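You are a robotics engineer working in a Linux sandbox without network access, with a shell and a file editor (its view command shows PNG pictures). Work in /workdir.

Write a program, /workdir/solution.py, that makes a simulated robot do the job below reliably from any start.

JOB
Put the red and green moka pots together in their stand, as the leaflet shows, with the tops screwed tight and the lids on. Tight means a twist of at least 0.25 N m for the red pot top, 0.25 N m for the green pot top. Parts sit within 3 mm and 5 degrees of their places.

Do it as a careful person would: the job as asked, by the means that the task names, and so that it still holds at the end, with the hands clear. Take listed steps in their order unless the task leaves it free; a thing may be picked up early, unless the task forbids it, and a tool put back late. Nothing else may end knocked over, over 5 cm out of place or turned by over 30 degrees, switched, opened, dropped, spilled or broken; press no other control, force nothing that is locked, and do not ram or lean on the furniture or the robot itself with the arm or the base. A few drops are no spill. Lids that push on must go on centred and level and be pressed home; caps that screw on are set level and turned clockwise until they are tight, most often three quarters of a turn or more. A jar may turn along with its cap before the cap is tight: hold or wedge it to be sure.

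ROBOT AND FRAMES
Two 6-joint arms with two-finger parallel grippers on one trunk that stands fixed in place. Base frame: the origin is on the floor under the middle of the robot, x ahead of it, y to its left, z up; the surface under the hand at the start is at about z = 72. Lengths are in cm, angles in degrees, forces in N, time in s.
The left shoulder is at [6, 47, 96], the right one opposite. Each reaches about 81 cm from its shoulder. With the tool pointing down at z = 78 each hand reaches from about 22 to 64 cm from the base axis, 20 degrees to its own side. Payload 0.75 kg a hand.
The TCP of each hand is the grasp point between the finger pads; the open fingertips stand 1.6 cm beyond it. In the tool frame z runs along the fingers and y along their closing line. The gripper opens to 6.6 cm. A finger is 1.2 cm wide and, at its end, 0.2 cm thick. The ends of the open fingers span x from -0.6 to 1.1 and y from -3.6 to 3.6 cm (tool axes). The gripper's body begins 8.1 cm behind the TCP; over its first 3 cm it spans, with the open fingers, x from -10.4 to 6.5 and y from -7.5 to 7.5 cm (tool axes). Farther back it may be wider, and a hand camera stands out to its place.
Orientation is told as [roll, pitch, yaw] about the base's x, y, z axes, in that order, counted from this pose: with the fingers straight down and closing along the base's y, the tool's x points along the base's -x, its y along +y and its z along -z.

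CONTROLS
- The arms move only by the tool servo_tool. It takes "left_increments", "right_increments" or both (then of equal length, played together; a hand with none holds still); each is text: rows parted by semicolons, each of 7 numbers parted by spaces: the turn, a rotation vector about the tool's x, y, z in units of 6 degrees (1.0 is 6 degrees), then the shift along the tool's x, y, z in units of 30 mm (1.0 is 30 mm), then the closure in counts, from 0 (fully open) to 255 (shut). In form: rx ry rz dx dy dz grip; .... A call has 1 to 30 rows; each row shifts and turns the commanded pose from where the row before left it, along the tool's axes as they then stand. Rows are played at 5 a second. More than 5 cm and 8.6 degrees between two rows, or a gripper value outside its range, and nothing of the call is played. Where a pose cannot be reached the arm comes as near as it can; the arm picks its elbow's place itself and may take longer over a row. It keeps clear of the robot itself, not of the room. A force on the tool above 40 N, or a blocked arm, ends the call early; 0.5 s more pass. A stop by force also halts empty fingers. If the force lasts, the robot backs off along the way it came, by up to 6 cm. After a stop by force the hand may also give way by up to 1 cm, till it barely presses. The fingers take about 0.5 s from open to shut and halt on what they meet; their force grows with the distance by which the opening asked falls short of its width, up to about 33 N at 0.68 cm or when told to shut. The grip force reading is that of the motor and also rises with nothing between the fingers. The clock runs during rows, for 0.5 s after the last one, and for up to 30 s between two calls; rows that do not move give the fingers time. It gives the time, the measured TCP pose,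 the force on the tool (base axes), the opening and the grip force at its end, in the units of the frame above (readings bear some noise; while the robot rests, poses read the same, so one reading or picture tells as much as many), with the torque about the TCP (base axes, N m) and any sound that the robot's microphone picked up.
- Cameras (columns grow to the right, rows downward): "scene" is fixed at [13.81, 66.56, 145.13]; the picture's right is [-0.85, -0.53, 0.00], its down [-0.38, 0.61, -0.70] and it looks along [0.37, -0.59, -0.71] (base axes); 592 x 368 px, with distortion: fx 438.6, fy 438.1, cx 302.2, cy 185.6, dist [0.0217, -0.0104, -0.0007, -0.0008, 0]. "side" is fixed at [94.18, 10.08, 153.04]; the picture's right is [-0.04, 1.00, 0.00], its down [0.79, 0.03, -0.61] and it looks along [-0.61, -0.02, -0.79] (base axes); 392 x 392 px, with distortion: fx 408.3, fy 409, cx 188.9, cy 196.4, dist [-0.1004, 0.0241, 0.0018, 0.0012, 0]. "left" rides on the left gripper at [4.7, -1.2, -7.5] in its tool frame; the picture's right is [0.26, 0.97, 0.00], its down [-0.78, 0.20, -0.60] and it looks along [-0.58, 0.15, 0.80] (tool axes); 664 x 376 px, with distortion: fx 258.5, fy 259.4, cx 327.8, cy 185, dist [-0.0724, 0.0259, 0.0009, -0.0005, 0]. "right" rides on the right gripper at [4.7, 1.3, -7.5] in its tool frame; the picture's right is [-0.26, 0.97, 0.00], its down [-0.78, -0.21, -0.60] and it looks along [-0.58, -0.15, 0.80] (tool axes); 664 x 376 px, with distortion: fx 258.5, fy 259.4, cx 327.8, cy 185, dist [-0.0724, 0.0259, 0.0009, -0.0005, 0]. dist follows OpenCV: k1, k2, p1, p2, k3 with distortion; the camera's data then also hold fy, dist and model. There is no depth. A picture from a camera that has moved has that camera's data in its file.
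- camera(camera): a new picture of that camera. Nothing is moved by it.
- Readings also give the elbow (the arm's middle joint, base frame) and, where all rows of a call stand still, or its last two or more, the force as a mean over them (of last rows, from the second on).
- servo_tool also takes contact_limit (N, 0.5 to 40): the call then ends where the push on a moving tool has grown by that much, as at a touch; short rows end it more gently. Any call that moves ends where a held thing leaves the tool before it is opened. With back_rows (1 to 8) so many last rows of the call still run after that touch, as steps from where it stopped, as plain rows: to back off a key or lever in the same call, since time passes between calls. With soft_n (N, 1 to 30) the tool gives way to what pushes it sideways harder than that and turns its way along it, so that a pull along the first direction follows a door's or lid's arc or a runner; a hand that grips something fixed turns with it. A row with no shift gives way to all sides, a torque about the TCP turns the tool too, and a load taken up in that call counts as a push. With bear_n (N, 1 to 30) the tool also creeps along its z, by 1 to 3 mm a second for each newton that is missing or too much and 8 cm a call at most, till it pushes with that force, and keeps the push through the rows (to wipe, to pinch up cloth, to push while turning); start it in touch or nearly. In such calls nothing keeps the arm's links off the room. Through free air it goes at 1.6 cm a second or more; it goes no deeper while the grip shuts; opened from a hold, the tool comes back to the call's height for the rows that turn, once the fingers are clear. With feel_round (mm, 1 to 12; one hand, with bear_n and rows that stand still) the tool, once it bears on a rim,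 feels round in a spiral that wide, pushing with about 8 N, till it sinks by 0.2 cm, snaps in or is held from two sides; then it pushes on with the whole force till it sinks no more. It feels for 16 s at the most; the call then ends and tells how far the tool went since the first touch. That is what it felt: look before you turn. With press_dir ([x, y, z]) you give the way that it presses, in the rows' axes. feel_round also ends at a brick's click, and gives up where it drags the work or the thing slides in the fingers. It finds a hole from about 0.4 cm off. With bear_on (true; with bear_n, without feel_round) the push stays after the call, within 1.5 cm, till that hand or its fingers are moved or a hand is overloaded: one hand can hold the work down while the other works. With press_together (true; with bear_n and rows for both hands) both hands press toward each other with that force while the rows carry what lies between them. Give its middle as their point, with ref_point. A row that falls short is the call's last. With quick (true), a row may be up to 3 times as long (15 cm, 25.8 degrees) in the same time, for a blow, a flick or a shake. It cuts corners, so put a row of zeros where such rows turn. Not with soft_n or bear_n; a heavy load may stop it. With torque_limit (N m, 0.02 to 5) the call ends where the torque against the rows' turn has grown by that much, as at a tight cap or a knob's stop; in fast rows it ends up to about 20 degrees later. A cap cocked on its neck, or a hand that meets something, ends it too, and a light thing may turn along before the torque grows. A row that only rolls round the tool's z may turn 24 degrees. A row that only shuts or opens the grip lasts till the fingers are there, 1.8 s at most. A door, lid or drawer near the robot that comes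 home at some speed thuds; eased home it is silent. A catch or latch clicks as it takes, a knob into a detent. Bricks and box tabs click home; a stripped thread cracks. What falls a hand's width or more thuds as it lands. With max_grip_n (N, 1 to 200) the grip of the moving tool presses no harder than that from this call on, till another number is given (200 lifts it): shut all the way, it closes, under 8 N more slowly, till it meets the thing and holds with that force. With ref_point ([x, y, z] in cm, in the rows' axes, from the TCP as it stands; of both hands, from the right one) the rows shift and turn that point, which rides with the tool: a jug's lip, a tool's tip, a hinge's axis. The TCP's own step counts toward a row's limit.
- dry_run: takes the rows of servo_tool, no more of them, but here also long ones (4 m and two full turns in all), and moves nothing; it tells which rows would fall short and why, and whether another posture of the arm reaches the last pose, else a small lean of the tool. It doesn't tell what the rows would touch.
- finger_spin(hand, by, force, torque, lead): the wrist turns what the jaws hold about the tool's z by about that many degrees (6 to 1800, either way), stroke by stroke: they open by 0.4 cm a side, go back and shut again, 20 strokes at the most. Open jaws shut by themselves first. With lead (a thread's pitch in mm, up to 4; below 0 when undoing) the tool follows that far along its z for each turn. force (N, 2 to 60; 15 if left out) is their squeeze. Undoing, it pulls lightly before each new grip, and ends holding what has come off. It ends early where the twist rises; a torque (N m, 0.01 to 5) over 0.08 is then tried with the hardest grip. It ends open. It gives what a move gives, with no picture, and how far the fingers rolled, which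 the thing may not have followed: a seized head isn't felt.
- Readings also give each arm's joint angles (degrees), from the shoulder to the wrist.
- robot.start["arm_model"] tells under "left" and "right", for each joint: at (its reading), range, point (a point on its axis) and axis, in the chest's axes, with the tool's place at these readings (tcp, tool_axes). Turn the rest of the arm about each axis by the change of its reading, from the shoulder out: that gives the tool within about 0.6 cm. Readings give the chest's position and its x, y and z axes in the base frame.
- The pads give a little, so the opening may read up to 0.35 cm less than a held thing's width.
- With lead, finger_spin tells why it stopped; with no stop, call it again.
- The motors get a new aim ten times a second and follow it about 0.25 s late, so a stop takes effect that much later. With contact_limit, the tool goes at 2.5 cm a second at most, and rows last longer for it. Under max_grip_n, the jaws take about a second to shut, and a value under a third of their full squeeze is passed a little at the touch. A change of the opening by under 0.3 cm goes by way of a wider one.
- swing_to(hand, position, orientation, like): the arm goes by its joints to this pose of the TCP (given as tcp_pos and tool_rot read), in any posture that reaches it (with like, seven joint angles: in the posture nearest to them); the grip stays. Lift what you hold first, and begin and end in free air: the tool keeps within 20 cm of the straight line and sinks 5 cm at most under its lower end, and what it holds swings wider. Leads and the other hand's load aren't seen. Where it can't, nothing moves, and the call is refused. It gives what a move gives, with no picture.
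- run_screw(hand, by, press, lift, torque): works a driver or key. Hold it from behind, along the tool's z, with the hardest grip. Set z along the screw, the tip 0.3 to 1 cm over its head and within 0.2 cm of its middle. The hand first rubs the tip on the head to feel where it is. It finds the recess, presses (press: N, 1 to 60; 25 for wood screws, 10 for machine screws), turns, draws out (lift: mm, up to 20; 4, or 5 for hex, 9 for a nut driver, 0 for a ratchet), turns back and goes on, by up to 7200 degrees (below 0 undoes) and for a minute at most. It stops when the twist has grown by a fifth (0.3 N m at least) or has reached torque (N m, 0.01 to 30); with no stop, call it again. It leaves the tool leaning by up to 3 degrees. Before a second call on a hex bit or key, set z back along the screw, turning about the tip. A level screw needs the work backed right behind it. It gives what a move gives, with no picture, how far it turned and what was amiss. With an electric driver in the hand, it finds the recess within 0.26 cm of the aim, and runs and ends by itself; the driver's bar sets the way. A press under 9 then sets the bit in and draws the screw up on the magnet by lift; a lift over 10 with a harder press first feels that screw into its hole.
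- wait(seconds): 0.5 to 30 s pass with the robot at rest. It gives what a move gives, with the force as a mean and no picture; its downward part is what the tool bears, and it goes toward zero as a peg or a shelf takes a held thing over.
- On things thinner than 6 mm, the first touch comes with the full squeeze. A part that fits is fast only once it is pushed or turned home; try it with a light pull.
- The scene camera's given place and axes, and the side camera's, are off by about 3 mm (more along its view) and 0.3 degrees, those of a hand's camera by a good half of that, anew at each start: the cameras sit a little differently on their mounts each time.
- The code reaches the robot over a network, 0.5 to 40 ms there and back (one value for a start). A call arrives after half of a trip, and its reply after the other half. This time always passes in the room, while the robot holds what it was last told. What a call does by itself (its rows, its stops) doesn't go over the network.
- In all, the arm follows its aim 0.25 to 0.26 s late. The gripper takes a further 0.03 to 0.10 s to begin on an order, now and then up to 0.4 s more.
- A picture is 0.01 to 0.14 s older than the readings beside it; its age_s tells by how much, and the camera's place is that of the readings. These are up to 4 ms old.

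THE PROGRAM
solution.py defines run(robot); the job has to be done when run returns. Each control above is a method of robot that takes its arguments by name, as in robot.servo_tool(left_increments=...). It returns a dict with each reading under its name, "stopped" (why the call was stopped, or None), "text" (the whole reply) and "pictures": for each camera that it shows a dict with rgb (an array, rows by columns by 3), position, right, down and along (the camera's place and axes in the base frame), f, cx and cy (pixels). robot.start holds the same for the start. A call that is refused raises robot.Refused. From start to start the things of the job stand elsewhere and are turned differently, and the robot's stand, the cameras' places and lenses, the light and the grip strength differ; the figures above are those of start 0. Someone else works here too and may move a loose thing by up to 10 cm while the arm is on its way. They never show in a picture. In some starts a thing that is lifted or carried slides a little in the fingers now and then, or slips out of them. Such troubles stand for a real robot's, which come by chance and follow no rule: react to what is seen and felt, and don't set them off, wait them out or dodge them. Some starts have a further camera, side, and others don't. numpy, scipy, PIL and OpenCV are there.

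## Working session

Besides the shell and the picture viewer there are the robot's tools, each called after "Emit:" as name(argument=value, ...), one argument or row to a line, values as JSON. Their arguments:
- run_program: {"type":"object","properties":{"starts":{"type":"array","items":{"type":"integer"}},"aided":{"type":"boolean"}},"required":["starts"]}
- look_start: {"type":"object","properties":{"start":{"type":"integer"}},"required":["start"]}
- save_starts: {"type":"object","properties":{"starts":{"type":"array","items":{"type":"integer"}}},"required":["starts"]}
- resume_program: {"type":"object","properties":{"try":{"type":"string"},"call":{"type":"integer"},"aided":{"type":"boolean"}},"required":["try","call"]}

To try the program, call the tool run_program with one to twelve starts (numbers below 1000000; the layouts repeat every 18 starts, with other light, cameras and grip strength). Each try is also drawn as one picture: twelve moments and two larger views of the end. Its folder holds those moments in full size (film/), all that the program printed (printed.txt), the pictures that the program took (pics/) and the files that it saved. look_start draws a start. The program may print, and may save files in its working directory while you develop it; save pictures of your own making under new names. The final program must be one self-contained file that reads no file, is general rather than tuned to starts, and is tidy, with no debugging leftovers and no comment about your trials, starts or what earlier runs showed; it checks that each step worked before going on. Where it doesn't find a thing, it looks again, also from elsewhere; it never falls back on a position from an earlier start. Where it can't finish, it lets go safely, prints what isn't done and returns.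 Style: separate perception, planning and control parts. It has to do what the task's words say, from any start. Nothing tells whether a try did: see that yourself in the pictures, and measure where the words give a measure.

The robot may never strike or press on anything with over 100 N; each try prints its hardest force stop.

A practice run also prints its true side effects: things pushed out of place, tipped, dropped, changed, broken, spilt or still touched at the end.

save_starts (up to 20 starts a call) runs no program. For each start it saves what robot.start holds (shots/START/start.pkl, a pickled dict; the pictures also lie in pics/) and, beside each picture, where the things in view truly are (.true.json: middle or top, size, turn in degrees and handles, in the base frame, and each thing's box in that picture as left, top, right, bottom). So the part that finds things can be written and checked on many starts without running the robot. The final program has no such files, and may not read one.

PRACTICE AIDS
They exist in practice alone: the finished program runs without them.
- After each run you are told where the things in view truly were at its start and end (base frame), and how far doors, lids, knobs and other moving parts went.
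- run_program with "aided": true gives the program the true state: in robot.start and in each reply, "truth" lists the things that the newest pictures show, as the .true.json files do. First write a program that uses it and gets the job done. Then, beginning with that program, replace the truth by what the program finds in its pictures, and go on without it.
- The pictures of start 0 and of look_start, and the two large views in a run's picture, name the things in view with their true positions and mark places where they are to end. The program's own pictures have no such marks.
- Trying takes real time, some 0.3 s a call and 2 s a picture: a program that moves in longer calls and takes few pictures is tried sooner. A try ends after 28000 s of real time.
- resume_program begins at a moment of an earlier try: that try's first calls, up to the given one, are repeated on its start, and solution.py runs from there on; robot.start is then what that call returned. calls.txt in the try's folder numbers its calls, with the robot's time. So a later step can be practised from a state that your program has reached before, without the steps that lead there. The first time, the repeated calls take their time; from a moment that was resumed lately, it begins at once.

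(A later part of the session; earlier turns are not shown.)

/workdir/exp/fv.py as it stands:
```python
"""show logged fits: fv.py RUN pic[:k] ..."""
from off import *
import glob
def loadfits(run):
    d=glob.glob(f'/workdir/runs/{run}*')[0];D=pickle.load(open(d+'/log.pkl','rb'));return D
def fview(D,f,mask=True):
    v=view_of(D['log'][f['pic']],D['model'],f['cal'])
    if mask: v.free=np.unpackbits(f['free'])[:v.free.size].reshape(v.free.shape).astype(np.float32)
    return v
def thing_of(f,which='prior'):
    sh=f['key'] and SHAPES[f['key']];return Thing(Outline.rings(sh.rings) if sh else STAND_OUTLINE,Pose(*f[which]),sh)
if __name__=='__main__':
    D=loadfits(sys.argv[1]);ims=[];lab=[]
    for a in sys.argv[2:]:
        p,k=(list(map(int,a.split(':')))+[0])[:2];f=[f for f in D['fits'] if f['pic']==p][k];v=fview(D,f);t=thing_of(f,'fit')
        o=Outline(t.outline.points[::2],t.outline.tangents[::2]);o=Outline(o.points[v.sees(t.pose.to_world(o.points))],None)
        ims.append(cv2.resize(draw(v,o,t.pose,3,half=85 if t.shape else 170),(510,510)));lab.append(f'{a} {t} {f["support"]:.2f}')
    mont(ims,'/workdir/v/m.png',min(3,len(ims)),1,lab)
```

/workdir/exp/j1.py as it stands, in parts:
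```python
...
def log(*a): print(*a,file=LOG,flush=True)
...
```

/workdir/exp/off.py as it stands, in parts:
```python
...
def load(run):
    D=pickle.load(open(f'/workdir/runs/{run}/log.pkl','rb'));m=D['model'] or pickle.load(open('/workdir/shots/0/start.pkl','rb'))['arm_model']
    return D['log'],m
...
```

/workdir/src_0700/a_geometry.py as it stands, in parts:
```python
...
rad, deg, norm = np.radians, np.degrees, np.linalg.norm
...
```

```bash
cd /workdir; awk '/\[81 #985\]/{f=1} f' runs/028_start75/log.txt | grep -v "settle\|rise\|grasp" | cut -c1-200 | sed -n 1,70p; cat runs/028_start75/printed.txt | head -8
```

```text
  [81 #985] screw/look_at_top small top [40.76  8.26 78.99] d [ 0.29  0.61 -0.04] tilt [-0.3  0.1] sup 0.82 seen 1.00  | true [40.6  7.7 78.8] off [0.19 0.54 0.19] t0 y31.0
  sink left 0.06 13 [ 0.01 -0.03] p [40.72  8.31 83.05] F [2.7, -2.5, 3.2] M [0.18, 0.18, -0.04] w 6.43 0.0
  grip (0.0, 200) p [40.75  8.33 83.02] F [4.6, -5.0, 6.7] M [0.24, 0.3, -0.03] w 5.07 32.6 
  press 20.0 3 p [40.79  8.33 82.69] F [7.1, -7.9, 28.7] M [0.27, 0.08, -0.09] w 5.03 32.0 tilt 0.2
  roll 7 did 6 {'rest': 3} # 1007 p [40.88  8.42 82.71] F [-3.8, -6.8, 23.7] M [0.01, -0.01, 0.39] w 5.03 31.7 tilt 0.5 
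  roll 7 did 7 {'rest': 3} # 1008 p [40.91  8.43 82.71] F [-5.8, -5.9, 24.2] M [-0.13, -0.14, 0.36] w 5.03 31.9 tilt 0.5 
  roll 7 did 7 {'rest': 3} # 1009 p [40.91  8.45 82.69] F [-7.7, -3.1, 23.5] M [-0.46, -0.35, 0.29] w 5.03 31.6 tilt 0.5 
  roll 7 did 7 {'rest': 3} # 1010 p [41.01  8.51 82.72] F [-6.9, -4.3, 23.0] M [-0.33, -0.28, 0.38] w 5.04 32.5 tilt 0.6 
  roll 7 did 7 {'rest': 3} # 1011 p [41.2   8.62 82.71] F [-0.7, -8.8, 23.8] M [0.09, 0.14, 0.25] w 5.04 32.2 tilt 0.6 
  roll 7 did 7 {'rest': 3} # 1012 p [41.42  8.66 82.72] F [-6.8, -1.7, 19.7] M [-0.52, -0.1, 0.24] w 5.02 30.0 tilt 0.9 
  roll 7 did 6 {'rest': 3} # 1013 p [41.47  8.61 82.7 ] F [-0.1, -8.5, 20.0] M [-0.32, 0.16, 0.36] w 5.02 30.0 tilt 1.0 
  roll 7 did 7 {'rest': 3} # 1015 p [41.68  8.66 82.74] F [-2.0, -11.9, 21.4] M [-0.36, 0.08, 0.33] w 5.02 29.9 tilt 1.5 
  roll 7 did 7 {'rest': 3} # 1016 p [41.73  8.6  82.73] F [-4.4, -10.8, 18.5] M [-0.83, -0.13, 0.42] w 5.02 30.1 tilt 1.6 
  roll 7 did 7 {'rest': 3} # 1017 p [41.74  8.56 82.78] F [-2.3, -10.0, 19.1] M [-0.8, 0.02, 0.43] w 5.0 29.7 tilt 1.7 
  roll 7 did 7 {'rest': 3} # 1018 p [41.83  8.48 82.84] F [2.2, -17.6, 20.6] M [-0.64, 0.09, 0.46] w 4.92 27.3 tilt 1.9 
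  roll 44 did 43 {} # 1020 p [41.31  7.86 82.9 ] F [-3.2, -3.5, 1.7] M [-0.36, 0.01, 0.16] w 4.89 26.8 tilt 2.0 
  grip (6.489999999999999,) p [41.3   7.88 82.88] F [4.0, -3.8, 1.0] M [0.05, 0.05, -0.05] w 6.48 0.0 
  [82 #1036] screw/look_at_top small top [40.73  8.78 79.  ] d [0.   0.5  0.01] tilt [-0.1 -0.3] sup 0.85 seen 1.00  | true [40.5  8.2 78.7] off [0.21 0.55 0.3 ] t0 y-59.0
  sink left -0.03 14 [-0.    0.02] p [40.71  8.72 82.97] F [1.4, -1.8, 3.2] M [0.22, 0.1, -0.04] w 6.48 0.1
  grip (0.0, 200) p [40.71  8.73 82.92] F [-3.0, 2.9, 4.1] M [-0.06, -0.07, -0.05] w 5.03 32.9 
  roll 28 did 28 {} # 1055 p [40.63  8.69 82.89] F [-0.8, 0.3, -1.3] M [-0.2, -0.13, 0.09] w 5.02 32.0 tilt 0.1 
  grip (6.6,) p [40.61  8.7  82.87] F [3.5, -2.6, 1.8] M [0.03, 0.05, 0.01] w 6.59 0.1 
  [83 #1070] screw/look_at_top small top [40.6   8.66 78.97] d [-0.12 -0.08 -0.03] tilt [0. 0.] sup 0.85 seen 1.00  | true [40.5  8.2 78.7] off [0.13 0.45 0.27] t0 y-84.0
== step at call 1070 t 1931 real 2679
pick large lid left lean 0 yaw -27->-39 cost 0.0 spot None
  [84 #1073] step/pick large lid [28.35 35.85 73.34] d [ 0.08  0.27 -0.03] tilt [0.4 0.2] sup 0.92 seen 0.89  | true [28.3 35.4 73.2] off [0.05 0.45 0.14] t0 y-89.0
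  sink left -0.00 8 [ 0.09 -0.04] p [28.33 35.88 76.74] F [-3.3, 2.0, 4.3] M [0.1, 0.22, -0.11] w 3.01 0.1
  grip (0.0, 20) p [28.44 35.81 76.75] F [-2.9, 2.1, 5.9] M [0.14, 0.24, -0.06] w 1.5 19.0 
  [85 #1084] measure_hold/measure_hold large lid [28.44 35.85 73.31] d [ 0.09 -0.   -0.04] tilt [0.4 0.9] sup 0.94 seen 0.61  | true [28.4 35.4 73.2] off [0.04 0.45 0.11] t0 y-89.0
== step at call 1086 t 1963 real 2709
  [86 #1088] measure_hold/measure_hold large lid [38.3  12.69 89.24] d [-0.03 -0.01  0.05] tilt [0.3 0. ] sup 0.81 seen 0.61  | true [38.1 12.1 89. ] off [0.2  0.59 0.24] t1 y-100.0
  [86 #1088] line_up/measure_base large top [40.58 20.32 79.85] d [0.3  0.84 0.02] tilt [0. 0.] sup 0.27 seen 1.00 NONE | true [40.6 20.1 79.6] off [-0.02  0.22  0.25] t0 y-90.0
  [87 #1090] measure_hold/measure_hold large lid [44.25 24.47 89.67] d [-0.02  0.02 -0.03] tilt [0.3 0.4] sup 0.87 seen 0.62  | true [44.2 23.9 89.4] off [0.05 0.57 0.27] t0 y-101.0
  [87 #1090] line_up/measure_base large top [40.52 20.26 79.8 ] d [ 0.24  0.79 -0.02] tilt [ 0. -0.] sup 0.24 seen 0.75 NONE | true [40.6 20.1 79.6] off [-0.08  0.16  0.2 ] t0 y-90.0
!! SETBACK 1 the large top isn't where it was | lost stand
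== step at call 1099 t 1996 real 2747
  [93 #1101] measure_hold/measure_hold large lid [39.38 13.92 89.34] d [ 0.04 -0.02 -0.01] tilt [0.3 0. ] sup 0.82 seen 0.61  | true [39.2 13.4 89.1] off [0.18 0.52 0.24] t1 y-98.0
  [93 #1101] line_up/measure_base large top [40.68 20.64 79.81] d [-0.19 -0.46 -0.02] tilt [-0.  0.] sup 0.86 seen 0.97  | true [40.6 20.1 79.6] off [0.08 0.54 0.21] t0 y-90.0
  sink left 0.65 15 [-0.14  0.  ] p [40.74 20.57 89.94] F [1.7, -0.8, 9.6] M [0.08, 0.33, -0.03] w 1.5 19.5
  press 8.0 1 p [40.74 20.57 89.87] F [2.4, -2.0, 13.0] M [0.13, 0.02, -0.01] w 1.5 19.5 tilt 1.1
  grip (3.1,) p [40.61 20.55 89.79] F [4.9, -1.9, 0.8] M [0.22, 0.18, -0.03] w 3.06 0.0 
  [94 #1134] put_in_place/let_go large lid [40.73 20.64 86.59] d [-0.07 -0.    0.12] tilt [0.2 0.2] sup 0.81 seen 0.91  | true [40.6 20.1 86.4] off [0.13 0.54 0.19] t0 y-98.0
== step at call 1134 t 2056 real 2817
pick small lid left lean 12 yaw -68->-47 cost 0.8 spot None
  [95 #1136] step/pick small lid [ 29.65 -10.05  73.36] d [0.06 0.34 0.01] tilt [ 0.  -0.4] sup 0.88 seen 1.00  | true [ 29.2 -10.5  73.2] off [0.45 0.45 0.16] t0 y-89.0
  sink left -0.25 16 [-0.02 -0.18] p [29.62 -9.75 76.62] F [-5.6, 12.4, 2.7] M [-0.14, -0.09, 0.01] w 3.06 0.0
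  grip (0.0, 20) p [29.57 -9.7  76.5 ] F [-7.1, 15.2, 1.8] M [-0.21, -0.15, 0.04] w 1.46 19.3 
  [96 #1156] measure_hold/measure_hold small lid [29.75 -9.96 73.35] d [ 0.1   0.09 -0.01] tilt [ 0.2 -0.4] sup 0.74 seen 0.61  | true [ 29.3 -10.4  73.2] off [0.45 0.44 0.15] t0 y-89.0
== step at call 1161 t 2102 real 2859
  [97 #1163] measure_hold/measure_hold small lid [36.73  4.8  87.93] d [-0.02  0.   -0.  ] tilt [ 0.7 -0.1] sup 0.68 seen 0.62  | true [36.5  4.3 87.7] off [0.23 0.5  0.23] t0 y-68.0
  [97 #1163] line_up/measure_base small top [40.71  9.48 78.94] d [ 0.08 -0.81 -0.02] tilt [ 0. -0.] sup 0.15 seen 0.94 NONE | true [40.5  8.2 78.7] off [0.24 1.27 0.24] t0 y-84.0
  [98 #1165] measure_hold/measure_hold small lid [44.4  15.74 92.11] d [-0.02  0.01 -0.01] tilt [0.7 0.1] sup 0.77 seen 0.61  | true [44.3 15.1 91.9] off [0.1  0.64 0.21] t0 y-68.0
  [98 #1165] line_up/measure_base small top [40.75  9.47 78.98] d [ 0.12 -0.82  0.01] tilt [-0. -0.] sup 0.18 seen 1.00 NONE | true [40.5  8.2 78.7] off [0.28 1.26 0.28] t0 y-84.0
!! SETBACK 1 the small top isn't where it was | lost stand
== step at call 1174 t 2132 real 2894
  [104 #1176] measure_hold/measure_hold small lid [36.92  4.8  87.68] d [-0.01 -0.02 -0.05] tilt [ 0.1 -0.2] sup 0.68 seen 0.61  | true [36.7  4.3 87.5] off [0.22 0.5  0.18] t1 y-68.0
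  [104 #1176] line_up/measure_base small top [41.34  9.54 78.96] d [ 0.71 -0.75 -0.01] tilt [ 0. -0.] sup 0.14 seen 0.98 NONE | true [40.5  8.2 78.7] off [0.87 1.33 0.26] t0 y-84.0
  [105 #1178] measure_hold/measure_hold small lid [44.09 15.73 91.82] d [ 0.03 -0.01  0.07] tilt [0.3 0.2] sup 0.79 seen 0.61  | true [43.9 15.1 91.5] off [0.19 0.63 0.32] t1 y-68.0
  [105 #1178] line_up/measure_base small top [40.56 10.34 78.96] d [-0.07  0.04 -0.01] tilt [ 0. -0.] sup 0.15 seen 1.00 NONE | true [40.5  8.2 78.7] off [0.09 2.13 0.26] t0 y-84.0
!! SETBACK 2 the small top isn't where it was | lost stand
== step at call 1187 t 2165 real 2929
  [111 #1189] measure_hold/measure_hold small lid [36.74  4.74 87.65] d [-0.03  0.01 -0.05] tilt [-0.2  0.1] sup 0.66 seen 0.61  | true [36.5  4.2 87.4] off [0.24 0.54 0.25] t1 y-68.0
  [111 #1189] line_up/measure_base small top [41.12  9.54 78.96] d [ 0.57 -0.75 -0.  ] tilt [ 0. -0.] sup 0.16 seen 1.00 NONE | true [40.5  8.2 78.7] off [0.66 1.33 0.26] t0 y-84.0
  [112 #1191] measure_hold/measure_hold small lid [44.22 15.82 91.86] d [ 0.03 -0.01  0.02] tilt [ 0.3 -0.1] sup 0.77 seen 0.61  | true [44.1 15.2 91.6] off [0.12 0.62 0.26] t1 y-68.0
  [112 #1191] line_up/measure_base small top [40.59 10.34 78.97] d [0.04 0.05 0.01] tilt [-0. -0.] sup 0.16 seen 1.00 NONE | true [40.5  8.2 78.7] off [0.12 2.13 0.27] t0 y-84.0
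!! SETBACK 3 the small top isn't where it was | lost stand
== step at call 1200 t 2201 real 2965
  [118 #1202] measure_hold/measure_hold small lid [37.11  4.76 87.51] d [-0.01 -0.02 -0.05] tilt [ 0.1 -0.5] sup 0.74 seen 0.61  | true [36.9  4.2 87.3] off [0.21 0.56 0.21] t1 y-68.0
  [118 #1202] line_up/measure_base small top [40.57  9.52 78.97] d [-0.06 -0.77  0.01] tilt [ 0. -0.] sup 0.16 seen 0.93 NONE | true [40.5  8.2 78.7] off [0.1  1.31 0.27] t0 y-84.0
  [119 #1204] measure_hold/measure_hold small lid [44.43 15.96 92.11] d [0.04 0.03 0.05] tilt [0.  0.1] sup 0.81 seen 0.61  | true [44.3 15.3 91.8] off [0.13 0.66 0.31] t1 y-67.0
Setback: the large top didn't go in
Setback: the large top isn't where it was
Setback: the small top isn't where it was
Setback: the small top isn't where it was
Setback: the small top isn't where it was
Setback: the small top isn't where it was
Traceback (most recent call last):
  File "solution.py", line 2062, in dev_run
```

```bash
cd /workdir; grep -v "settle\|rise\|grasp" runs/028_start74/log.txt | cut -c1-200 | sed -n 1,70p; cat runs/028_start74/printed.txt | head -8
```

```text
== step at call 46 t 65 real 367
drag [-3.5  1.5  0. ]
  [22 #48] check_stand/measure_stand stand [43.88 -1.76 73.04] d [0.03 0.02 0.02] tilt [0.1 0.1] sup 0.78 seen 0.47  | true [43.  -2.2 73.2] off [ 0.88  0.44 -0.16] t0 y87.0
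  sink left 0.05 5 [0.05 0.09] p [ 43.31 -11.61  76.43] F [-3.2, -3.0, 3.2] M [-0.15, 0.21, 0.01] w 2.9 0.0
  grip (0.0, 20) p [ 43.44 -11.55  76.38] F [-2.7, -2.1, 3.2] M [0.28, -0.1, -0.01] w 1.4 21.0 
  grip (3.0,) p [ 40.31 -10.63  76.2 ] F [0.2, -0.1, 2.7] M [0.07, 0.04, -0.04] w 2.98 0.0 
  [23 #68] check_stand/measure_stand stand [40.46 -0.12 73.01] d [-0.09  0.25 -0.02] tilt [0.1 0.1] sup 0.84 seen 0.48  | true [39.6 -0.5 73.2] off [ 0.86  0.38 -0.19] t0 y86.0
== step at call 68 t 103 real 421
pick large boiler left lean 15 yaw -51->-57 cost 2.2 spot None
  [24 #71] step/pick large boiler [32.58 12.58 73.07] d [-0.81 -0.7  -0.  ] tilt [0.1 0. ] sup 0.16 seen 1.00 NONE | true [34.8 15.1 73.2] off [-2.22 -2.52 -0.13] t0 y-90.0
!! SETBACK 1 the large boiler isn't where it was | lost large boiler
== step at call 80 t 142 real 455
pick large boiler left lean 15 yaw -47->-57 cost 2.2 spot None
  [30 #82] step/pick large boiler [35.53 15.44 73.07] d [ 0.01 -0.05  0.02] tilt [0.2 0.3] sup 0.91 seen 1.00  | true [34.8 15.1 73.2] off [ 0.73  0.34 -0.13] t0 y-90.0
  sink left 0.04 11 [ 0.09 -0.15] p [35.28 15.78 78.24] F [-4.3, 4.2, 3.7] M [0.02, 0.07, 0.01] w 6.6 0.1
  grip (0.0, 20) p [35.31 15.7  78.21] F [-4.3, 4.3, 1.9] M [-0.08, -0.29, -0.03] w 5.95 20.1 
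  [31 #97] measure_hold/measure_hold large boiler [35.55 15.42 73.11] d [ 0.02 -0.01  0.04] tilt [0.5 0.2] sup 0.84 seen 0.84  | true [34.8 15.1 73.2] off [ 0.75  0.32 -0.09] t0 y-90.0
== step at call 100 t 179 real 496
!! SETBACK 2 the large boiler slipped in the fingers | lost large boiler
!! SETBACK 3 the large boiler slipped in the fingers | lost large boiler
Setback: the large boiler isn't where it was
Setback: the large boiler slipped in the fingers
Setback: the large boiler slipped in the fingers
Stopped: the large boiler can't be found
Not done: the large boiler isn't in its place; the large funnel isn't in its place; the large gasket isn't in its place; the large plate isn't in its place; the large top isn't in its place; the large lid isn't in its place; the small boiler isn't in its place; the small funnel isn't in its place; the small gasket isn't in its place; the small plate isn't in its place; the small top isn't in its place; the small lid isn't in its place
calls 202 pics 81 t 457.5 real 750
```

```bash
cd /workdir; sed -n '/^9[6-9] \|^10[0-9] \|^11[0-9] /p' runs/028_start74/trace.txt | cut -c1-330; cat exp/pv.py | head -20
```

```text
96 servo_tool left rows 1 {'max_grip_n': 20} p [35.04, 16.07, 78.33] rot [-3.5, -13.0, -38.5] F [-4.3, 4.3, 1.9] M [-0.08, -0.29, -0.03] w 5.95 20.1 []
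98 servo_tool left rows 1 {} p [35.06, 16.05, 78.33] rot [-3.7, -13.0, -38.5] F [-0.3, -1.1, -5.1] M [0.09, -0.04, -0.02] w 5.95 19.4 []
99 servo_tool left rows 1 {} p [35.06, 16.03, 78.56] rot [-3.8, -13.0, -38.4] F [3.0, -3.9, -7.8] M [-0.19, -0.21, 0.01] w 5.95 20.1 []
100 servo_tool left rows 1 {} p [35.02, 16.05, 79.03] rot [-3.8, -13.0, -38.4] F [2.3, -2.9, -8.6] M [-0.2, -0.19, 0.03] w 5.95 19.3 []
101 servo_tool left rows 20 {} p [39.55, -4.85, 84.97] rot [-3.9, -12.2, -51.2] F [-4.3, 7.6, -3.4] M [-0.27, -0.12, -0.02] w 2.15 0.1 ['stopped in row 18 (left hand): the held thing left the tool; the commanded pose is now the measured one']
102 servo_tool left rows 14 {} p [49.61, 7.75, 85.22] rot [-4.8, -14.1, -34.5] F [0.4, -0.9, 3.5] M [0.26, 0.16, -0.04] w 0.0 6.5 []
104 servo_tool left rows 24 {} p [51.39, 14.7, 92.97] rot [0.3, 0.5, -152.1] F [18.4, -13.5, 1.7] M [0.1, 0.26, 0.04] w 1.48 0.1 []
106 servo_tool left rows 9 {} p [41.3, 7.13, 92.58] rot [-1.6, 17.2, -121.7] F [-9.7, 13.8, -2.0] M [-0.25, -0.1, -0.12] w 1.48 0.1 []
108 servo_tool left rows 22 {} p [44.06, 9.19, 93.38] rot [-1.1, 8.8, 2.8] F [6.9, -6.2, -2.4] M [-0.11, -0.19, -0.01] w 1.48 0.0 []
110 servo_tool left rows 16 {} p [50.1, 8.77, 93.42] rot [4.9, 22.5, 83.9] F [17.9, -12.3, 0.8] M [0.19, 0.15, -0.12] w 1.48 0.0 []
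112 servo_tool left rows 21 {} p [40.66, 18.05, 97.51] rot [-2.1, 29.6, -35.7] F [14.1, -10.1, 1.5] M [0.05, 0.08, 0.0] w 1.48 0.1 []
114 servo_tool left rows 14 {} p [46.24, 18.4, 93.59] rot [-12.4, 15.1, 24.4] F [12.9, -6.2, 0.5] M [0.04, 0.26, -0.13] w 1.48 0.0 []
116 servo_tool left rows 12 {} p [39.67, 14.93, 97.65] rot [3.9, 18.0, 78.6] F [9.8, -6.2, 0.8] M [-0.05, -0.18, 0.0] w 1.48 0.1 []
118 servo_tool left rows 15 {} p [30.97, 5.78, 94.37] rot [16.2, 18.0, 10.1] F [-10.2, 14.5, -2.6] M [-0.25, -0.12, 0.11] w 1.48 0.2 []
"""show logged pictures: pv.py RUN ids"""
from fv import *
D=loadfits(sys.argv[1]);ids=list(map(int,sys.argv[2:]))
mont([D['log'][i]['pic']['rgb'][:,:,::-1].copy() for i in ids],'/workdir/v/m.png',2,1,ids)
```

View /workdir/runs/028_start74/film.png

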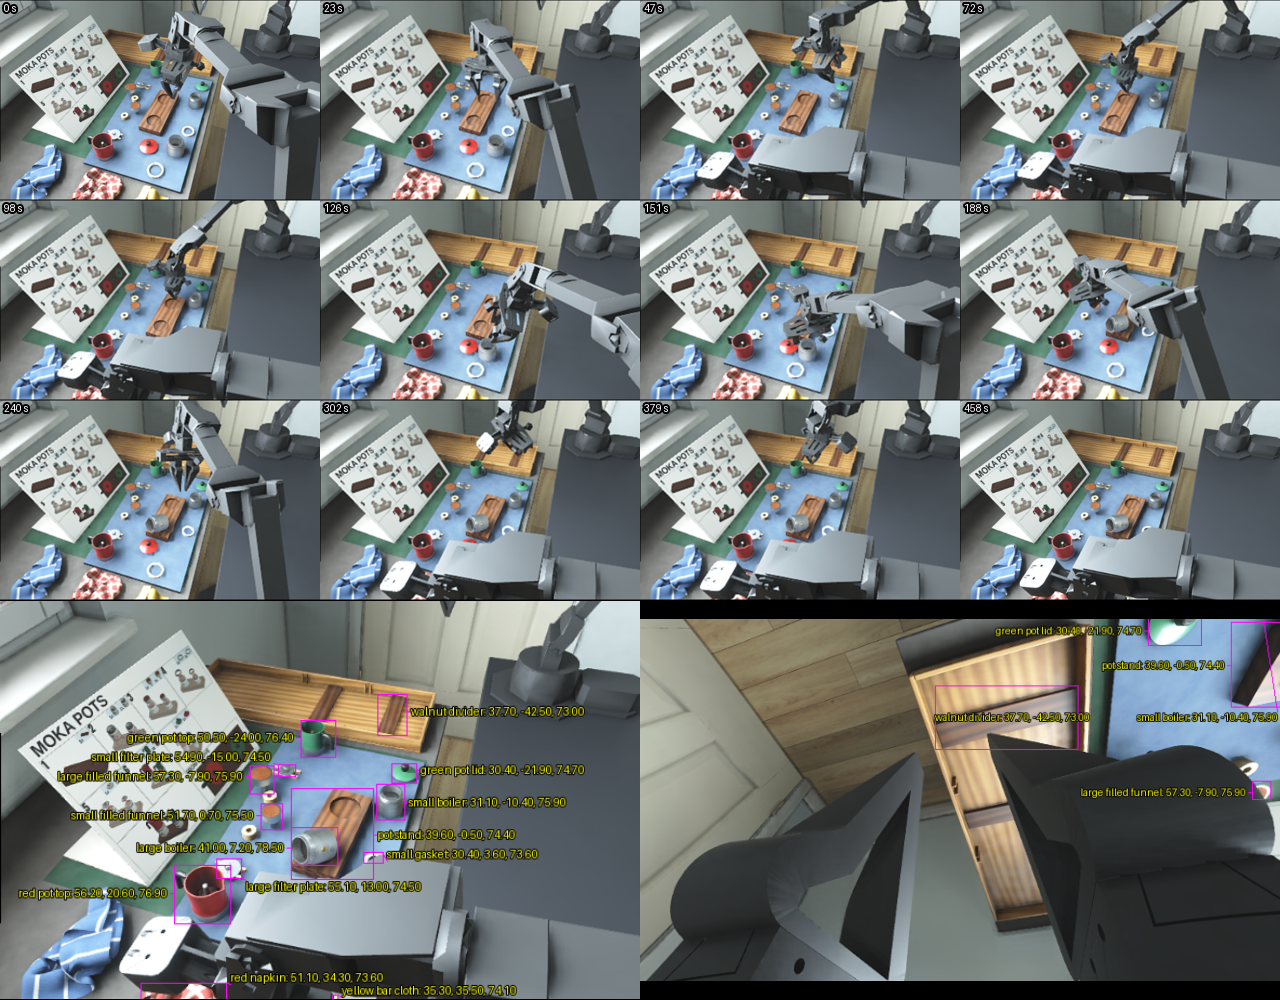

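```bash
cd /workdir; awk '/# 826 /{f=1} f' runs/028_start77/log.txt | grep -v "settle\|rise\|grasp" | cut -c1-170 | sed -n 1,14p;  awk '/# 872 /{f=1} f' runs/028_start72/log.txt | grep -v "settle\|rise\|grasp" | cut -c1-170 | sed -n 1,13p; echo; awk '/pick large plate/{f=1} f' runs/028_start79/log.txt | grep -v "settle\|rise\|grasp" | cut -c1-200 | sed -n 1,48p
```

```text
  roll 331 did 254 {'torque_limit': 0.12} # 826 p [43.36  4.16 82.51] F [-4.6, 6.1, -0.7] M [-0.14, -0.1, -0.06] w 5.07 20.7 tilt 0.5 stopped in row 3 (left hand): the to
  press 20.0 3 p [43.36  4.13 82.46] F [-9.7, 11.1, 18.6] M [-0.49, -0.49, 0.0] w 5.07 20.6 tilt 0.6
  roll 7 did 6 {'rest': 3} # 831 p [43.68  4.34 82.46] F [-8.4, -0.6, 22.9] M [-0.08, 0.16, 0.15] w 5.0 19.9 tilt 1.2 
  roll 7 did 7 {'rest': 3} # 832 p [43.86  4.43 82.48] F [0.0, -10.5, 23.4] M [-0.01, 0.11, 0.16] w 5.04 18.5 tilt 1.2 
  roll 7 did 8 {'rest': 3} # 833 p [44.09  4.53 82.48] F [-8.3, 2.2, 18.2] M [-0.51, -0.08, -0.01] w 4.95 18.3 tilt 1.2 
  roll 7 did 6 {'rest': 3} # 834 p [44.35  4.55 82.45] F [9.9, -18.2, 23.2] M [-0.13, 0.1, 0.13] w 4.88 21.1 tilt 1.3 
  roll 7 did 6 {'rest': 3} # 835 p [44.43  4.59 82.48] F [-2.7, -4.8, 18.8] M [-0.35, -0.12, 0.31] w 4.86 20.2 tilt 1.2 
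  roll 7 did 7 {'rest': 3} # 836 p [44.55  4.53 82.49] F [14.5, -22.8, 23.3] M [-0.05, 0.23, 0.34] w 4.82 19.0 tilt 1.2 
  roll 7 did 7 {'rest': 3} # 837 p [44.56  4.6  82.32] F [8.4, -15.5, 18.1] M [-0.29, 0.12, 0.33] w 4.76 19.3 tilt 1.2 
  roll 7 did 6 {'rest': 3} # 839 p [44.66  4.56 82.24] F [0.3, -11.7, 15.1] M [-0.94, -0.24, 0.47] w 4.75 18.4 tilt 1.5 
  roll 7 did 7 {'rest': 3} # 840 p [44.57  4.42 82.22] F [10.7, -27.3, 18.1] M [-0.56, 0.29, 0.53] w 4.74 18.3 tilt 1.6 
  roll 17 did 16 {} # 842 p [44.45  4.04 82.25] F [3.1, -6.8, 0.0] M [-0.01, 0.07, 0.2] w 4.75 17.9 tilt 1.4 
  grip (6.35,) p [44.47  4.05 82.24] F [2.1, -1.9, -0.1] M [0.02, 0.05, -0.03] w 6.34 0.1 
  [72 #857] screw/look_at_top small top [43.25  4.56 78.72] d [-0.07  0.46 -0.23] tilt [ 0.1 -0.1] sup 0.87 seen 1.00  | true [43.6  4.4 78.8] off [-0.36  0.14 -0.08] t0 
  roll 266 did 2 {'torque_limit': 0.12} # 872 p [42.37  4.4  82.59] F [-9.9, 11.4, -1.7] M [-0.14, -0.16, 0.0] w 5.05 29.5 tilt 0.8 stopped in row 2 (left hand): the torq
  press 20.0 5 p [42.41  4.35 82.47] F [-3.8, 5.7, 25.6] M [-0.27, -0.22, -0.01] w 5.05 29.9 tilt 0.5
  roll 7 did 6 {'rest': 3} # 879 p [42.52  4.48 82.47] F [-4.5, -7.5, 29.7] M [-0.25, 0.13, 0.24] w 5.05 29.7 tilt 0.7 
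  roll 7 did 7 {'rest': 3} # 880 p [42.55  4.49 82.47] F [-2.6, -10.4, 30.2] M [-0.25, 0.15, 0.31] w 5.05 30.1 tilt 0.7 
  roll 7 did 7 {'rest': 3} # 881 p [42.65  4.56 82.45] F [-16.0, 6.1, 23.2] M [-0.75, -0.31, 0.19] w 5.08 29.7 tilt 0.9 
  roll 7 did 7 {'rest': 3} # 882 p [42.9   4.67 82.48] F [-14.3, 5.5, 21.8] M [-0.89, -0.23, 0.13] w 5.05 28.9 tilt 0.9 
  roll 7 did 7 {'rest': 3} # 883 p [43.15  4.71 82.47] F [2.0, -12.6, 28.5] M [-0.39, 0.03, 0.21] w 5.0 27.6 tilt 0.8 
  roll 7 did 7 {'rest': 3} # 884 p [43.22  4.72 82.5 ] F [-10.0, 2.3, 21.1] M [-0.78, -0.3, 0.36] w 5.01 28.1 tilt 0.8 
  roll 7 did 7 {'rest': 3} # 885 p [43.21  4.68 82.49] F [-4.0, -4.7, 23.1] M [-0.69, -0.09, 0.26] w 5.01 29.0 tilt 0.7 
  roll 7 did 6 {'rest': 3} # 887 p [43.34  4.7  82.51] F [-5.6, -8.7, 23.1] M [-0.84, 0.21, 0.46] w 5.02 28.2 tilt 0.9 
  roll 7 did 7 {'rest': 3} # 888 p [43.56  4.54 82.56] F [3.6, -3.6, 2.8] M [0.25, 0.18, -0.01] w 4.94 26.1 tilt 1.4 stopped in row 4 (left hand): the force on the tool p
  grip (6.54,) p [43.53  4.54 82.58] F [-4.1, 4.2, 0.0] M [-0.11, -0.15, 0.03] w 6.54 0.1 
  [80 #903] screw/look_at_top small top [42.4   4.7  78.86] d [-0.01  0.34 -0.03] tilt [0.  0.1] sup 0.87 seen 1.00  | true [42.6  4.4 78.8] off [-0.18  0.27  0.06] t0 y-

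pick large plate left lean 0 yaw -27->-41 cost 2.4 spot None
  [50 #396] step/pick large plate [55.38 21.41 73.84] d [ 0.01  0.03 -0.05] tilt [ 0.  -0.3] sup 0.95 seen 0.91  | true [55.9 21.1 73.9] off [-0.52  0.31 -0.06] t0 y-90.0
  sink left -0.01 7 [ 0.07 -0.01] p [55.36 21.39 75.83] F [-14.5, 6.8, 3.0] M [0.16, 0.17, -0.01] w 2.64 0.1
  grip (0.0, 18) p [55.57 21.29 75.78] F [-9.1, 4.9, 1.2] M [-0.1, -0.23, -0.01] w 1.08 18.4 
  [51 #406] measure_hold/measure_hold large plate [55.51 21.32 73.81] d [ 0.13 -0.09 -0.03] tilt [-0.3 -0.3] sup 0.94 seen 0.51  | true [56.  21.1 73.9] off [-0.49  0.22 -0.09] t0 y-89.0
== step at call 410 t 701 real 1111
  [52 #412] measure_hold/measure_hold large plate [41.86  9.55 83.54] d [-0.04  0.03 -0.18] tilt [-0.5  0.1] sup 0.74 seen 0.54  | true [42.3  9.3 83.5] off [-0.44  0.25  0.04] t0 y-99.0
  [52 #412] line_up/measure_base large gasket [42.4  15.04 80.62] d [ 0.02 -0.03  0.04] tilt [-0. -0.] sup 0.64 seen 1.00  | true [42.9 14.8 80.6] off [-0.5   0.24  0.02] t0 y94.0
  sink left 0.59 10 [-0.05 -0.02] p [42.56 14.99 83.33] F [-3.2, 1.7, 11.0] M [0.18, 0.28, -0.02] w 1.08 18.4
  grip (2.68,) p [42.73 15.12 83.48] F [-5.2, 4.4, -0.1] M [-0.09, -0.03, -0.01] w 2.66 0.0 
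  [53 #435] put_in_place/let_go large plate [42.43 15.1  81.55] d [-0.02  0.04  0.36] tilt [-1.  -0.7] sup 0.97 seen 0.87  | true [43.1 14.9 81.2] off [-0.67  0.2   0.35] t1 y-99.0
!! SETBACK 1 the large plate doesn't sit right | lost None
== step at call 435 t 741 real 1170
pick large plate left lean 0 yaw -41->-41 cost 0.0 spot None
  [54 #437] step/pick large plate [42.44 15.13 81.56] d [0.01 0.03 0.01] tilt [-1.  -0.8] sup 0.97 seen 0.89  | true [43.1 14.9 81.2] off [-0.66  0.23  0.36] t1 y-99.0
  sink left -0.10 6 [-0.01 -0.09] p [42.47 15.18 83.46] F [2.4, -2.4, 3.3] M [0.12, 0.22, 0.03] w 2.6 0.0
  grip (0.0, 18) p [42.38 15.3  83.19] F [-2.7, 2.5, 2.4] M [-0.06, 0.06, 0.0] w 1.1 15.7 
  [55 #447] measure_hold/measure_hold large plate [42.4  15.12 81.42] d [-0.04 -0.01 -0.14] tilt [-0.8 -0.5] sup 0.88 seen 0.47  | true [43.1 14.9 81.2] off [-0.7   0.22  0.22] t0 y-99.0
== step at call 451 t 767 real 1207
  [56 #453] measure_hold/measure_hold large plate [41.78  9.53 83.28] d [ 0.19 -0.04 -0.26] tilt [ 0.  -0.5] sup 0.91 seen 0.46  | true [42.3  9.3 83.3] off [-0.52  0.23 -0.02] t0 y-99.0
  [56 #453] line_up/measure_base large gasket [42.29 14.66 80.66] d [-0.11 -0.38  0.08] tilt [-0. -0.] sup 0.37 seen 1.00 NONE | true [43.1 14.4 80.4] off [-0.81  0.26  0.26] t9 y103.0
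  [57 #455] measure_hold/measure_hold large plate [47.01 20.05 83.29] d [-0.03  0.07 -0.04] tilt [ 0.2 -0.3] sup 0.69 seen 0.46  | true [47.5 19.8 83.3] off [-0.49  0.25 -0.01] t1 y-99.0
  [57 #455] line_up/measure_base large gasket [42.58 14.71 80.58] d [ 0.18 -0.33 -0.01] tilt [ 0.1 -0. ] sup 0.58 seen 0.96  | true [43.1 14.4 80.4] off [-0.52  0.31  0.18] t9 y103.0
  sink left 0.85 8 [-0.03  0.04] p [42.43 14.85 83.5 ] F [-1.0, 0.1, 7.5] M [0.23, 0.2, -0.04] w 1.1 16.8
  grip (2.7,) p [42.5  15.02 83.54] F [-5.5, 4.1, -0.4] M [-0.2, -0.14, 0.0] w 2.7 0.0 
  [58 #475] put_in_place/let_go large plate [42.7  14.77 81.29] d [0.09 0.09 0.1 ] tilt [-0.6 -1.1] sup 0.89 seen 0.87  | true [43.1 14.6 81.1] off [-0.4   0.17  0.19] t7 y-99.0
== step at call 475 t 805 real 1261
pick small plate right lean 18 yaw 49->54 cost 4.3 spot None
  [59 #478] step/pick small plate [55.43 -6.71 73.81] d [-0.14 -0.04 -0.1 ] tilt [-0.1  0.5] sup 0.98 seen 1.00  | true [55.9 -6.9 73.9] off [-0.47  0.19 -0.09] t0 y-90.0
  sink left -0.06 7 [ 0.09 -0.  ] p [55.11 -6.96 75.89] F [-13.8, -10.7, 2.8] M [0.16, -0.11, -0.01] w 2.59 0.1
  grip (0.0, 18) p [55.19 -7.03 75.88] F [-9.6, -6.8, 2.7] M [-0.01, -0.05, 0.01] w 1.07 17.1 
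  [60 #490] measure_hold/measure_hold small plate [55.47 -6.72 73.84] d [ 0.04 -0.01  0.02] tilt [-0.6  0.8] sup 0.81 seen 0.53  | true [56.  -6.9 73.9] off [-0.53  0.18 -0.06] t0 y-90.0
== step at call 494 t 846 real 1303
  [61 #496] measure_hold/measure_hold small plate [46.19 -0.25 81.58] d [-0.03  0.04 -0.01] tilt [0.5 1.3] sup 0.84 seen 0.53  | true [46.7 -0.4 81.6] off [-0.51  0.15 -0.02] t1 y-86.0
  [61 #496] line_up/measure_base small gasket [42.23  2.99 79.71] d [-0.1  -0.08 -0.07] tilt [0.  0.1] sup 0.76 seen 1.00  | true [42.8  2.9 79.8] off [-0.57  0.09 -0.09] t0 y166.0
  sink left 0.54 15 [-0.12 -0.13] p [42.15  2.7  82.37] F [-0.8, 1.0, 8.7] M [-0.21, 0.11, 0.02] w 1.08 18.0
  grip (2.68,) p [42.17  2.77 82.27] F [1.6, 0.4, 0.6] M [-0.02, 0.07, 0.0] w 2.66 0.1 
  [62 #532] put_in_place/let_go small plate [42.18  2.82 80.72] d [-0.18 -0.3   0.33] tilt [-0.6 -0.2] sup 0.90 seen 1.00  | true [42.9  2.8 80.4] off [-0.72  0.02  0.32] t0 y-79.0
== step at call 532 t 911 real 1404
pick large top left lean 0 yaw -57->-41 cost 0.2 spot None
  [63 #535] step/pick large top [54.98 31.78 73.21] d [-0.   -0.03  0.02] tilt [0.  0.2] sup 0.84 seen 1.00  | true [55.6 31.5 73.2] off [-0.63  0.26  0.01] t0 y108.0
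  sink left -0.05 10 [-0.04  0.  ] p [55.05 31.75 79.76] F [2.6, -0.7, 4.5] M [0.11, 0.18, -0.02] w 6.57 0.0
  grip (0.0, 30) p [55.03 31.78 79.69] F [7.8, -1.8, 10.0] M [0.09, 0.34, -0.07] w 6.01 32.5 
  [64 #550] measure_hold/measure_hold large top [55.05 31.81 73.19] d [ 0.07  0.04 -0.02] tilt [-0.3  0.1] sup 0.69 seen 0.69  | true [55.6 31.5 73.2] off [-0.56  0.29 -0.01] t0 y108.0
== step at call 555 t 956 real 1451
  [65 #557] measure_hold/measure_hold large top [47.31 19.69 84.39] d [-0.08 -0.01 -0.01] tilt [0.  0.1] sup 0.75 seen 0.68  | true [47.9 19.4 84.3] off [-0.6   0.26  0.09] t0 y124.0
  [65 #557] line_up/measure_base large plate [42.57 14.6  81.18] d [-0.12 -0.17 -0.01] tilt [-0. -0.] sup 0.63 seen 1.00  | true [43.1 14.6 81.1] off [-0.53 -0.    0.08] t7 y-99.0
  sink left 0.99 12 [-0.17  0.03] p [42.83 14.53 86.93] F [7.7, -5.4, 7.6] M [0.35, 0.0, -0.01] w 6.0 32.4
```

```bash
cd /workdir; cat > exp/fin.py <<'E'
# last seen truth of each pot's parts against its boiler, at each sighting of all of them
import pickle,sys,glob,numpy as np
for d in sorted(sum((glob.glob(f'/workdir/runs/{r}*') for r in sys.argv[1:]),[])):
    try: D=pickle.load(open(d+'/log.pkl','rb'))
    except Exception as e: continue
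    T=D['log'][-1]['truth']
    if not T: continue
    for size,col in (('large','red'),('small','green')):
        b=T.get(size+' boiler');out=[]
        for n in (size+' boiler',size+' filled funnel',size+' gasket',size+' filter plate',col+' pot top',col+' pot lid'):
            t=T.get(n)
            if not t: continue
            c=np.array(t['centre'][:2])
            if 'top' in n: c=c+1.6*np.array([np.cos(np.radians(t['yaw'])),np.sin(np.radians(t['yaw']))])
            ref=np.array(b['centre'][:2])
            if 'boiler' in n:
                s=T['pot stand'];ref=np.array(s['centre'][:2])+(-6 if size=='large' else 6)*np.array([np.cos(np.radians(s['yaw'])),np.sin(np.radians(s['yaw']))])
            out.append('%s %.1f z%.1f t%d'%(n.split()[-1][:3],np.linalg.norm(c-ref),t['foot_top_z'][0],t['tilt']))
        print(d[-7:],size,' | '.join(out))
E
python3 exp/fin.py 028; grep -n "large gasket\|large plate" runs/028_start75/log.txt | cut -c1-200 | tail -12
```

```text
start72 large boi 0.2 z74.7 t0 | fun 0.0 z75.7 t0 | gas 0.0 z80.6 t0 | pla 0.1 z81.2 t0 | top 0.0 z79.6 t0 | lid 0.1 z86.4 t0
start72 small boi 0.1 z74.7 t0 | fun 0.1 z75.7 t0 | gas 0.1 z79.8 t0 | pla 0.2 z80.4 t0 | top 0.0 z78.8 t0 | lid 0.1 z84.6 t0
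start73 large boi 0.1 z74.7 t0 | fun 0.1 z75.7 t0 | gas 0.0 z80.6 t0 | pla 0.1 z81.2 t0 | top 0.0 z79.6 t0 | lid 0.0 z86.4 t0
start73 small boi 0.1 z74.7 t0 | fun 0.0 z75.7 t0 | gas 0.0 z79.8 t0 | pla 0.1 z80.4 t0 | top 0.1 z78.8 t0 | lid 0.1 z84.6 t0
start74 large boi 13.8 z73.5 t69 | fun 22.2 z73.2 t0 | gas 15.3 z73.2 t0 | pla 15.2 z73.9 t0 | top 19.3 z73.2 t0 | lid 6.9 z73.2 t0
start74 small boi 18.2 z73.2 t0 | fun 23.4 z73.2 t0 | gas 14.0 z73.2 t0 | pla 24.2 z73.9 t0 | top 25.2 z73.2 t0 | lid 11.5 z73.2 t0
start75 large boi 0.0 z74.7 t0 | fun 0.0 z75.7 t0 | gas 0.1 z80.6 t0 | pla 0.1 z81.2 t0 | top 0.0 z79.6 t0 | lid 0.0 z86.4 t0
start75 small boi 0.2 z74.7 t0 | fun 0.1 z75.7 t0 | gas 0.1 z79.8 t0 | pla 0.1 z80.4 t0 | top 0.1 z78.7 t0 | lid 9.3 z88.7 t32
start76 large boi 0.1 z74.7 t0 | fun 0.0 z75.7 t0 | gas 18.3 z73.2 t0 | pla 13.6 z73.9 t0 | top 11.8 z73.2 t0 | lid 21.3 z73.2 t0
start76 small boi 0.1 z74.7 t0 | fun 0.0 z75.7 t0 | gas 15.5 z73.2 t0 | pla 13.7 z73.9 t0 | top 11.9 z73.2 t0 | lid 21.4 z73.2 t0
start77 large boi 0.1 z74.7 t0 | fun 0.1 z75.7 t0 | gas 0.0 z80.6 t0 | pla 0.0 z81.2 t0 | top 0.0 z79.6 t0 | lid 0.1 z86.4 t0
start77 small boi 0.1 z74.7 t0 | fun 0.1 z75.7 t0 | gas 0.1 z79.8 t0 | pla 0.1 z80.4 t0 | top 0.1 z78.8 t0 | lid 0.1 z84.6 t0
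start78 large boi 0.1 z74.7 t0 | fun 0.1 z75.7 t0 | gas 0.0 z80.6 t0 | pla 0.0 z81.2 t0 | top 0.1 z79.6 t0 | lid 24.5 z73.2 t0
start78 small boi 0.1 z74.7 t0 | fun 0.0 z75.7 t0 | gas 0.1 z79.8 t0 | pla 0.0 z80.4 t0 | top 0.1 z79.2 t0 | lid 22.5 z73.2 t0
start79 large boi 16.2 z73.2 t0 | fun 0.1 z74.2 t0 | gas 0.1 z79.1 t0 | pla 0.0 z79.7 t0 | top 0.1 z78.5 t0 | lid 12.1 z73.2 t0
start79 small boi 0.1 z74.7 t0 | fun 0.1 z75.7 t0 | gas 0.1 z79.8 t0 | pla 0.1 z80.4 t0 | top 24.3 z73.2 t0 | lid 19.4 z73.2 t0
start81 large boi 0.2 z74.7 t0 | fun 0.1 z75.7 t0 | gas 0.1 z80.6 t0 | pla 0.1 z81.2 t0 | top 0.1 z79.6 t0 | lid 0.1 z86.4 t0
start81 small boi 0.2 z74.7 t0 | fun 0.1 z75.7 t0 | gas 0.1 z79.8 t0 | pla 0.2 z80.4 t0 | top 0.0 z78.8 t0 | lid 0.0 z84.6 t0
start82 large boi 0.0 z74.7 t0 | fun 0.1 z75.7 t0 | gas 0.1 z80.6 t0 | pla 0.1 z81.2 t0 | top 0.0 z79.6 t0 | lid 0.1 z86.4 t0
start82 small boi 0.1 z74.7 t0 | fun 0.0 z75.7 t0 | gas 0.1 z79.8 t0 | pla 0.1 z80.4 t0 | top 0.0 z78.7 t0 | lid 0.0 z84.5 t0
start83 large boi 0.1 z74.7 t0 | fun 0.0 z75.7 t0 | gas 0.0 z80.6 t0 | pla 0.1 z81.2 t0 | top 0.0 z79.6 t0 | lid 0.1 z86.4 t0
start83 small boi 0.1 z74.7 t0 | fun 0.0 z75.7 t0 | gas 0.1 z79.8 t0 | pla 0.1 z80.4 t0 | top 0.1 z78.8 t0 | lid 0.0 z84.6 t0
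94:  [44 #317] step/pick large gasket [30.65 -0.94 73.31] d [ 0.06  0.12 -0.02] tilt [-0.4  0. ] sup 0.90 seen 1.00  | true [30.3 -1.4 73.2] off [0.35 0.46 0.11] t0 y154.0
98:  [45 #328] measure_hold/measure_hold large gasket [30.63 -0.95 73.35] d [-0.02 -0.01  0.04] tilt [-0.  -0.6] sup 0.77 seen 0.85  | true [30.3 -1.4 73.2] off [0.33 0.45 0.15] t0 y154.0
102:  [46 #334] measure_hold/measure_hold large gasket [39.85 12.87 83.61] d [ 0.01  0.01 -0.01] tilt [-0.3 -0.3] sup 0.66 seen 0.85  | true [39.6 12.3 83.4] off [0.25 0.57 0.21] t0 y177.0
109:  [47 #353] put_in_place/let_go large gasket [40.49 18.93 80.83] d [-0.06  0.01  0.06] tilt [-0.8  0.6] sup 0.95 seen 1.00  | true [40.3 18.4 80.6] off [0.19 0.53 0.23] t0 y178.0
129:pick large plate left lean 0 yaw -24->-39 cost 2.2 spot None
130:  [52 #393] step/pick large plate [51.07 27.29 74.03] d [ 0.02 -0.03 -0.08] tilt [ 0.1 -0.4] sup 0.82 seen 0.93  | true [50.9 26.7 73.9] off [0.17 0.59 0.13] t0 y-89.0
134:  [53 #403] measure_hold/measure_hold large plate [51.09 27.3  74.12] d [0.02 0.01 0.09] tilt [-0.2 -0.9] sup 0.89 seen 0.53  | true [50.9 26.7 73.9] off [0.19 0.6  0.22] t0 y-89.0
138:  [54 #409] measure_hold/measure_hold large plate [39.79 13.08 83.57] d [-0.01 -0.03  0.  ] tilt [ 0.3 -1.2] sup 0.92 seen 0.51  | true [39.6 12.6 83.3] off [0.19 0.48 0.27] t1 y-105.0
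140:  [54 #409] line_up/measure_base large gasket [40.44 18.9  80.85] d [-0.03 -0.04  0.08] tilt [-0.  0.] sup 0.93 seen 1.00  | true [40.3 18.4 80.6] off [0.14 0.5  0.25] t0 y178.0
145:  [55 #429] put_in_place/let_go large plate [40.45 18.86 81.37] d [-0.02  0.07  0.  ] tilt [-0.2 -0.3] sup 0.54 seen 0.93  | true [40.4 18.3 81.1] off [0.05 0.56 0.27] t3 y-104.0
176:  [62 #515] line_up/measure_base large plate [40.54 18.69 81.38] d [ 0.1  -0.17  0.01] tilt [-0.  0.] sup 0.60 seen 1.00  | true [40.4 18.3 81.1] off [0.14 0.39 0.28] t3 y-104.0
184:  [63 #531] line_up/measure_base large plate [40.46 18.69 81.39] d [-0.08  0.    0.02] tilt [-0.  0.] sup 0.61 seen 1.00  | true [40.3 18.3 81.1] off [0.16 0.39 0.29] t3 y-103.0
```

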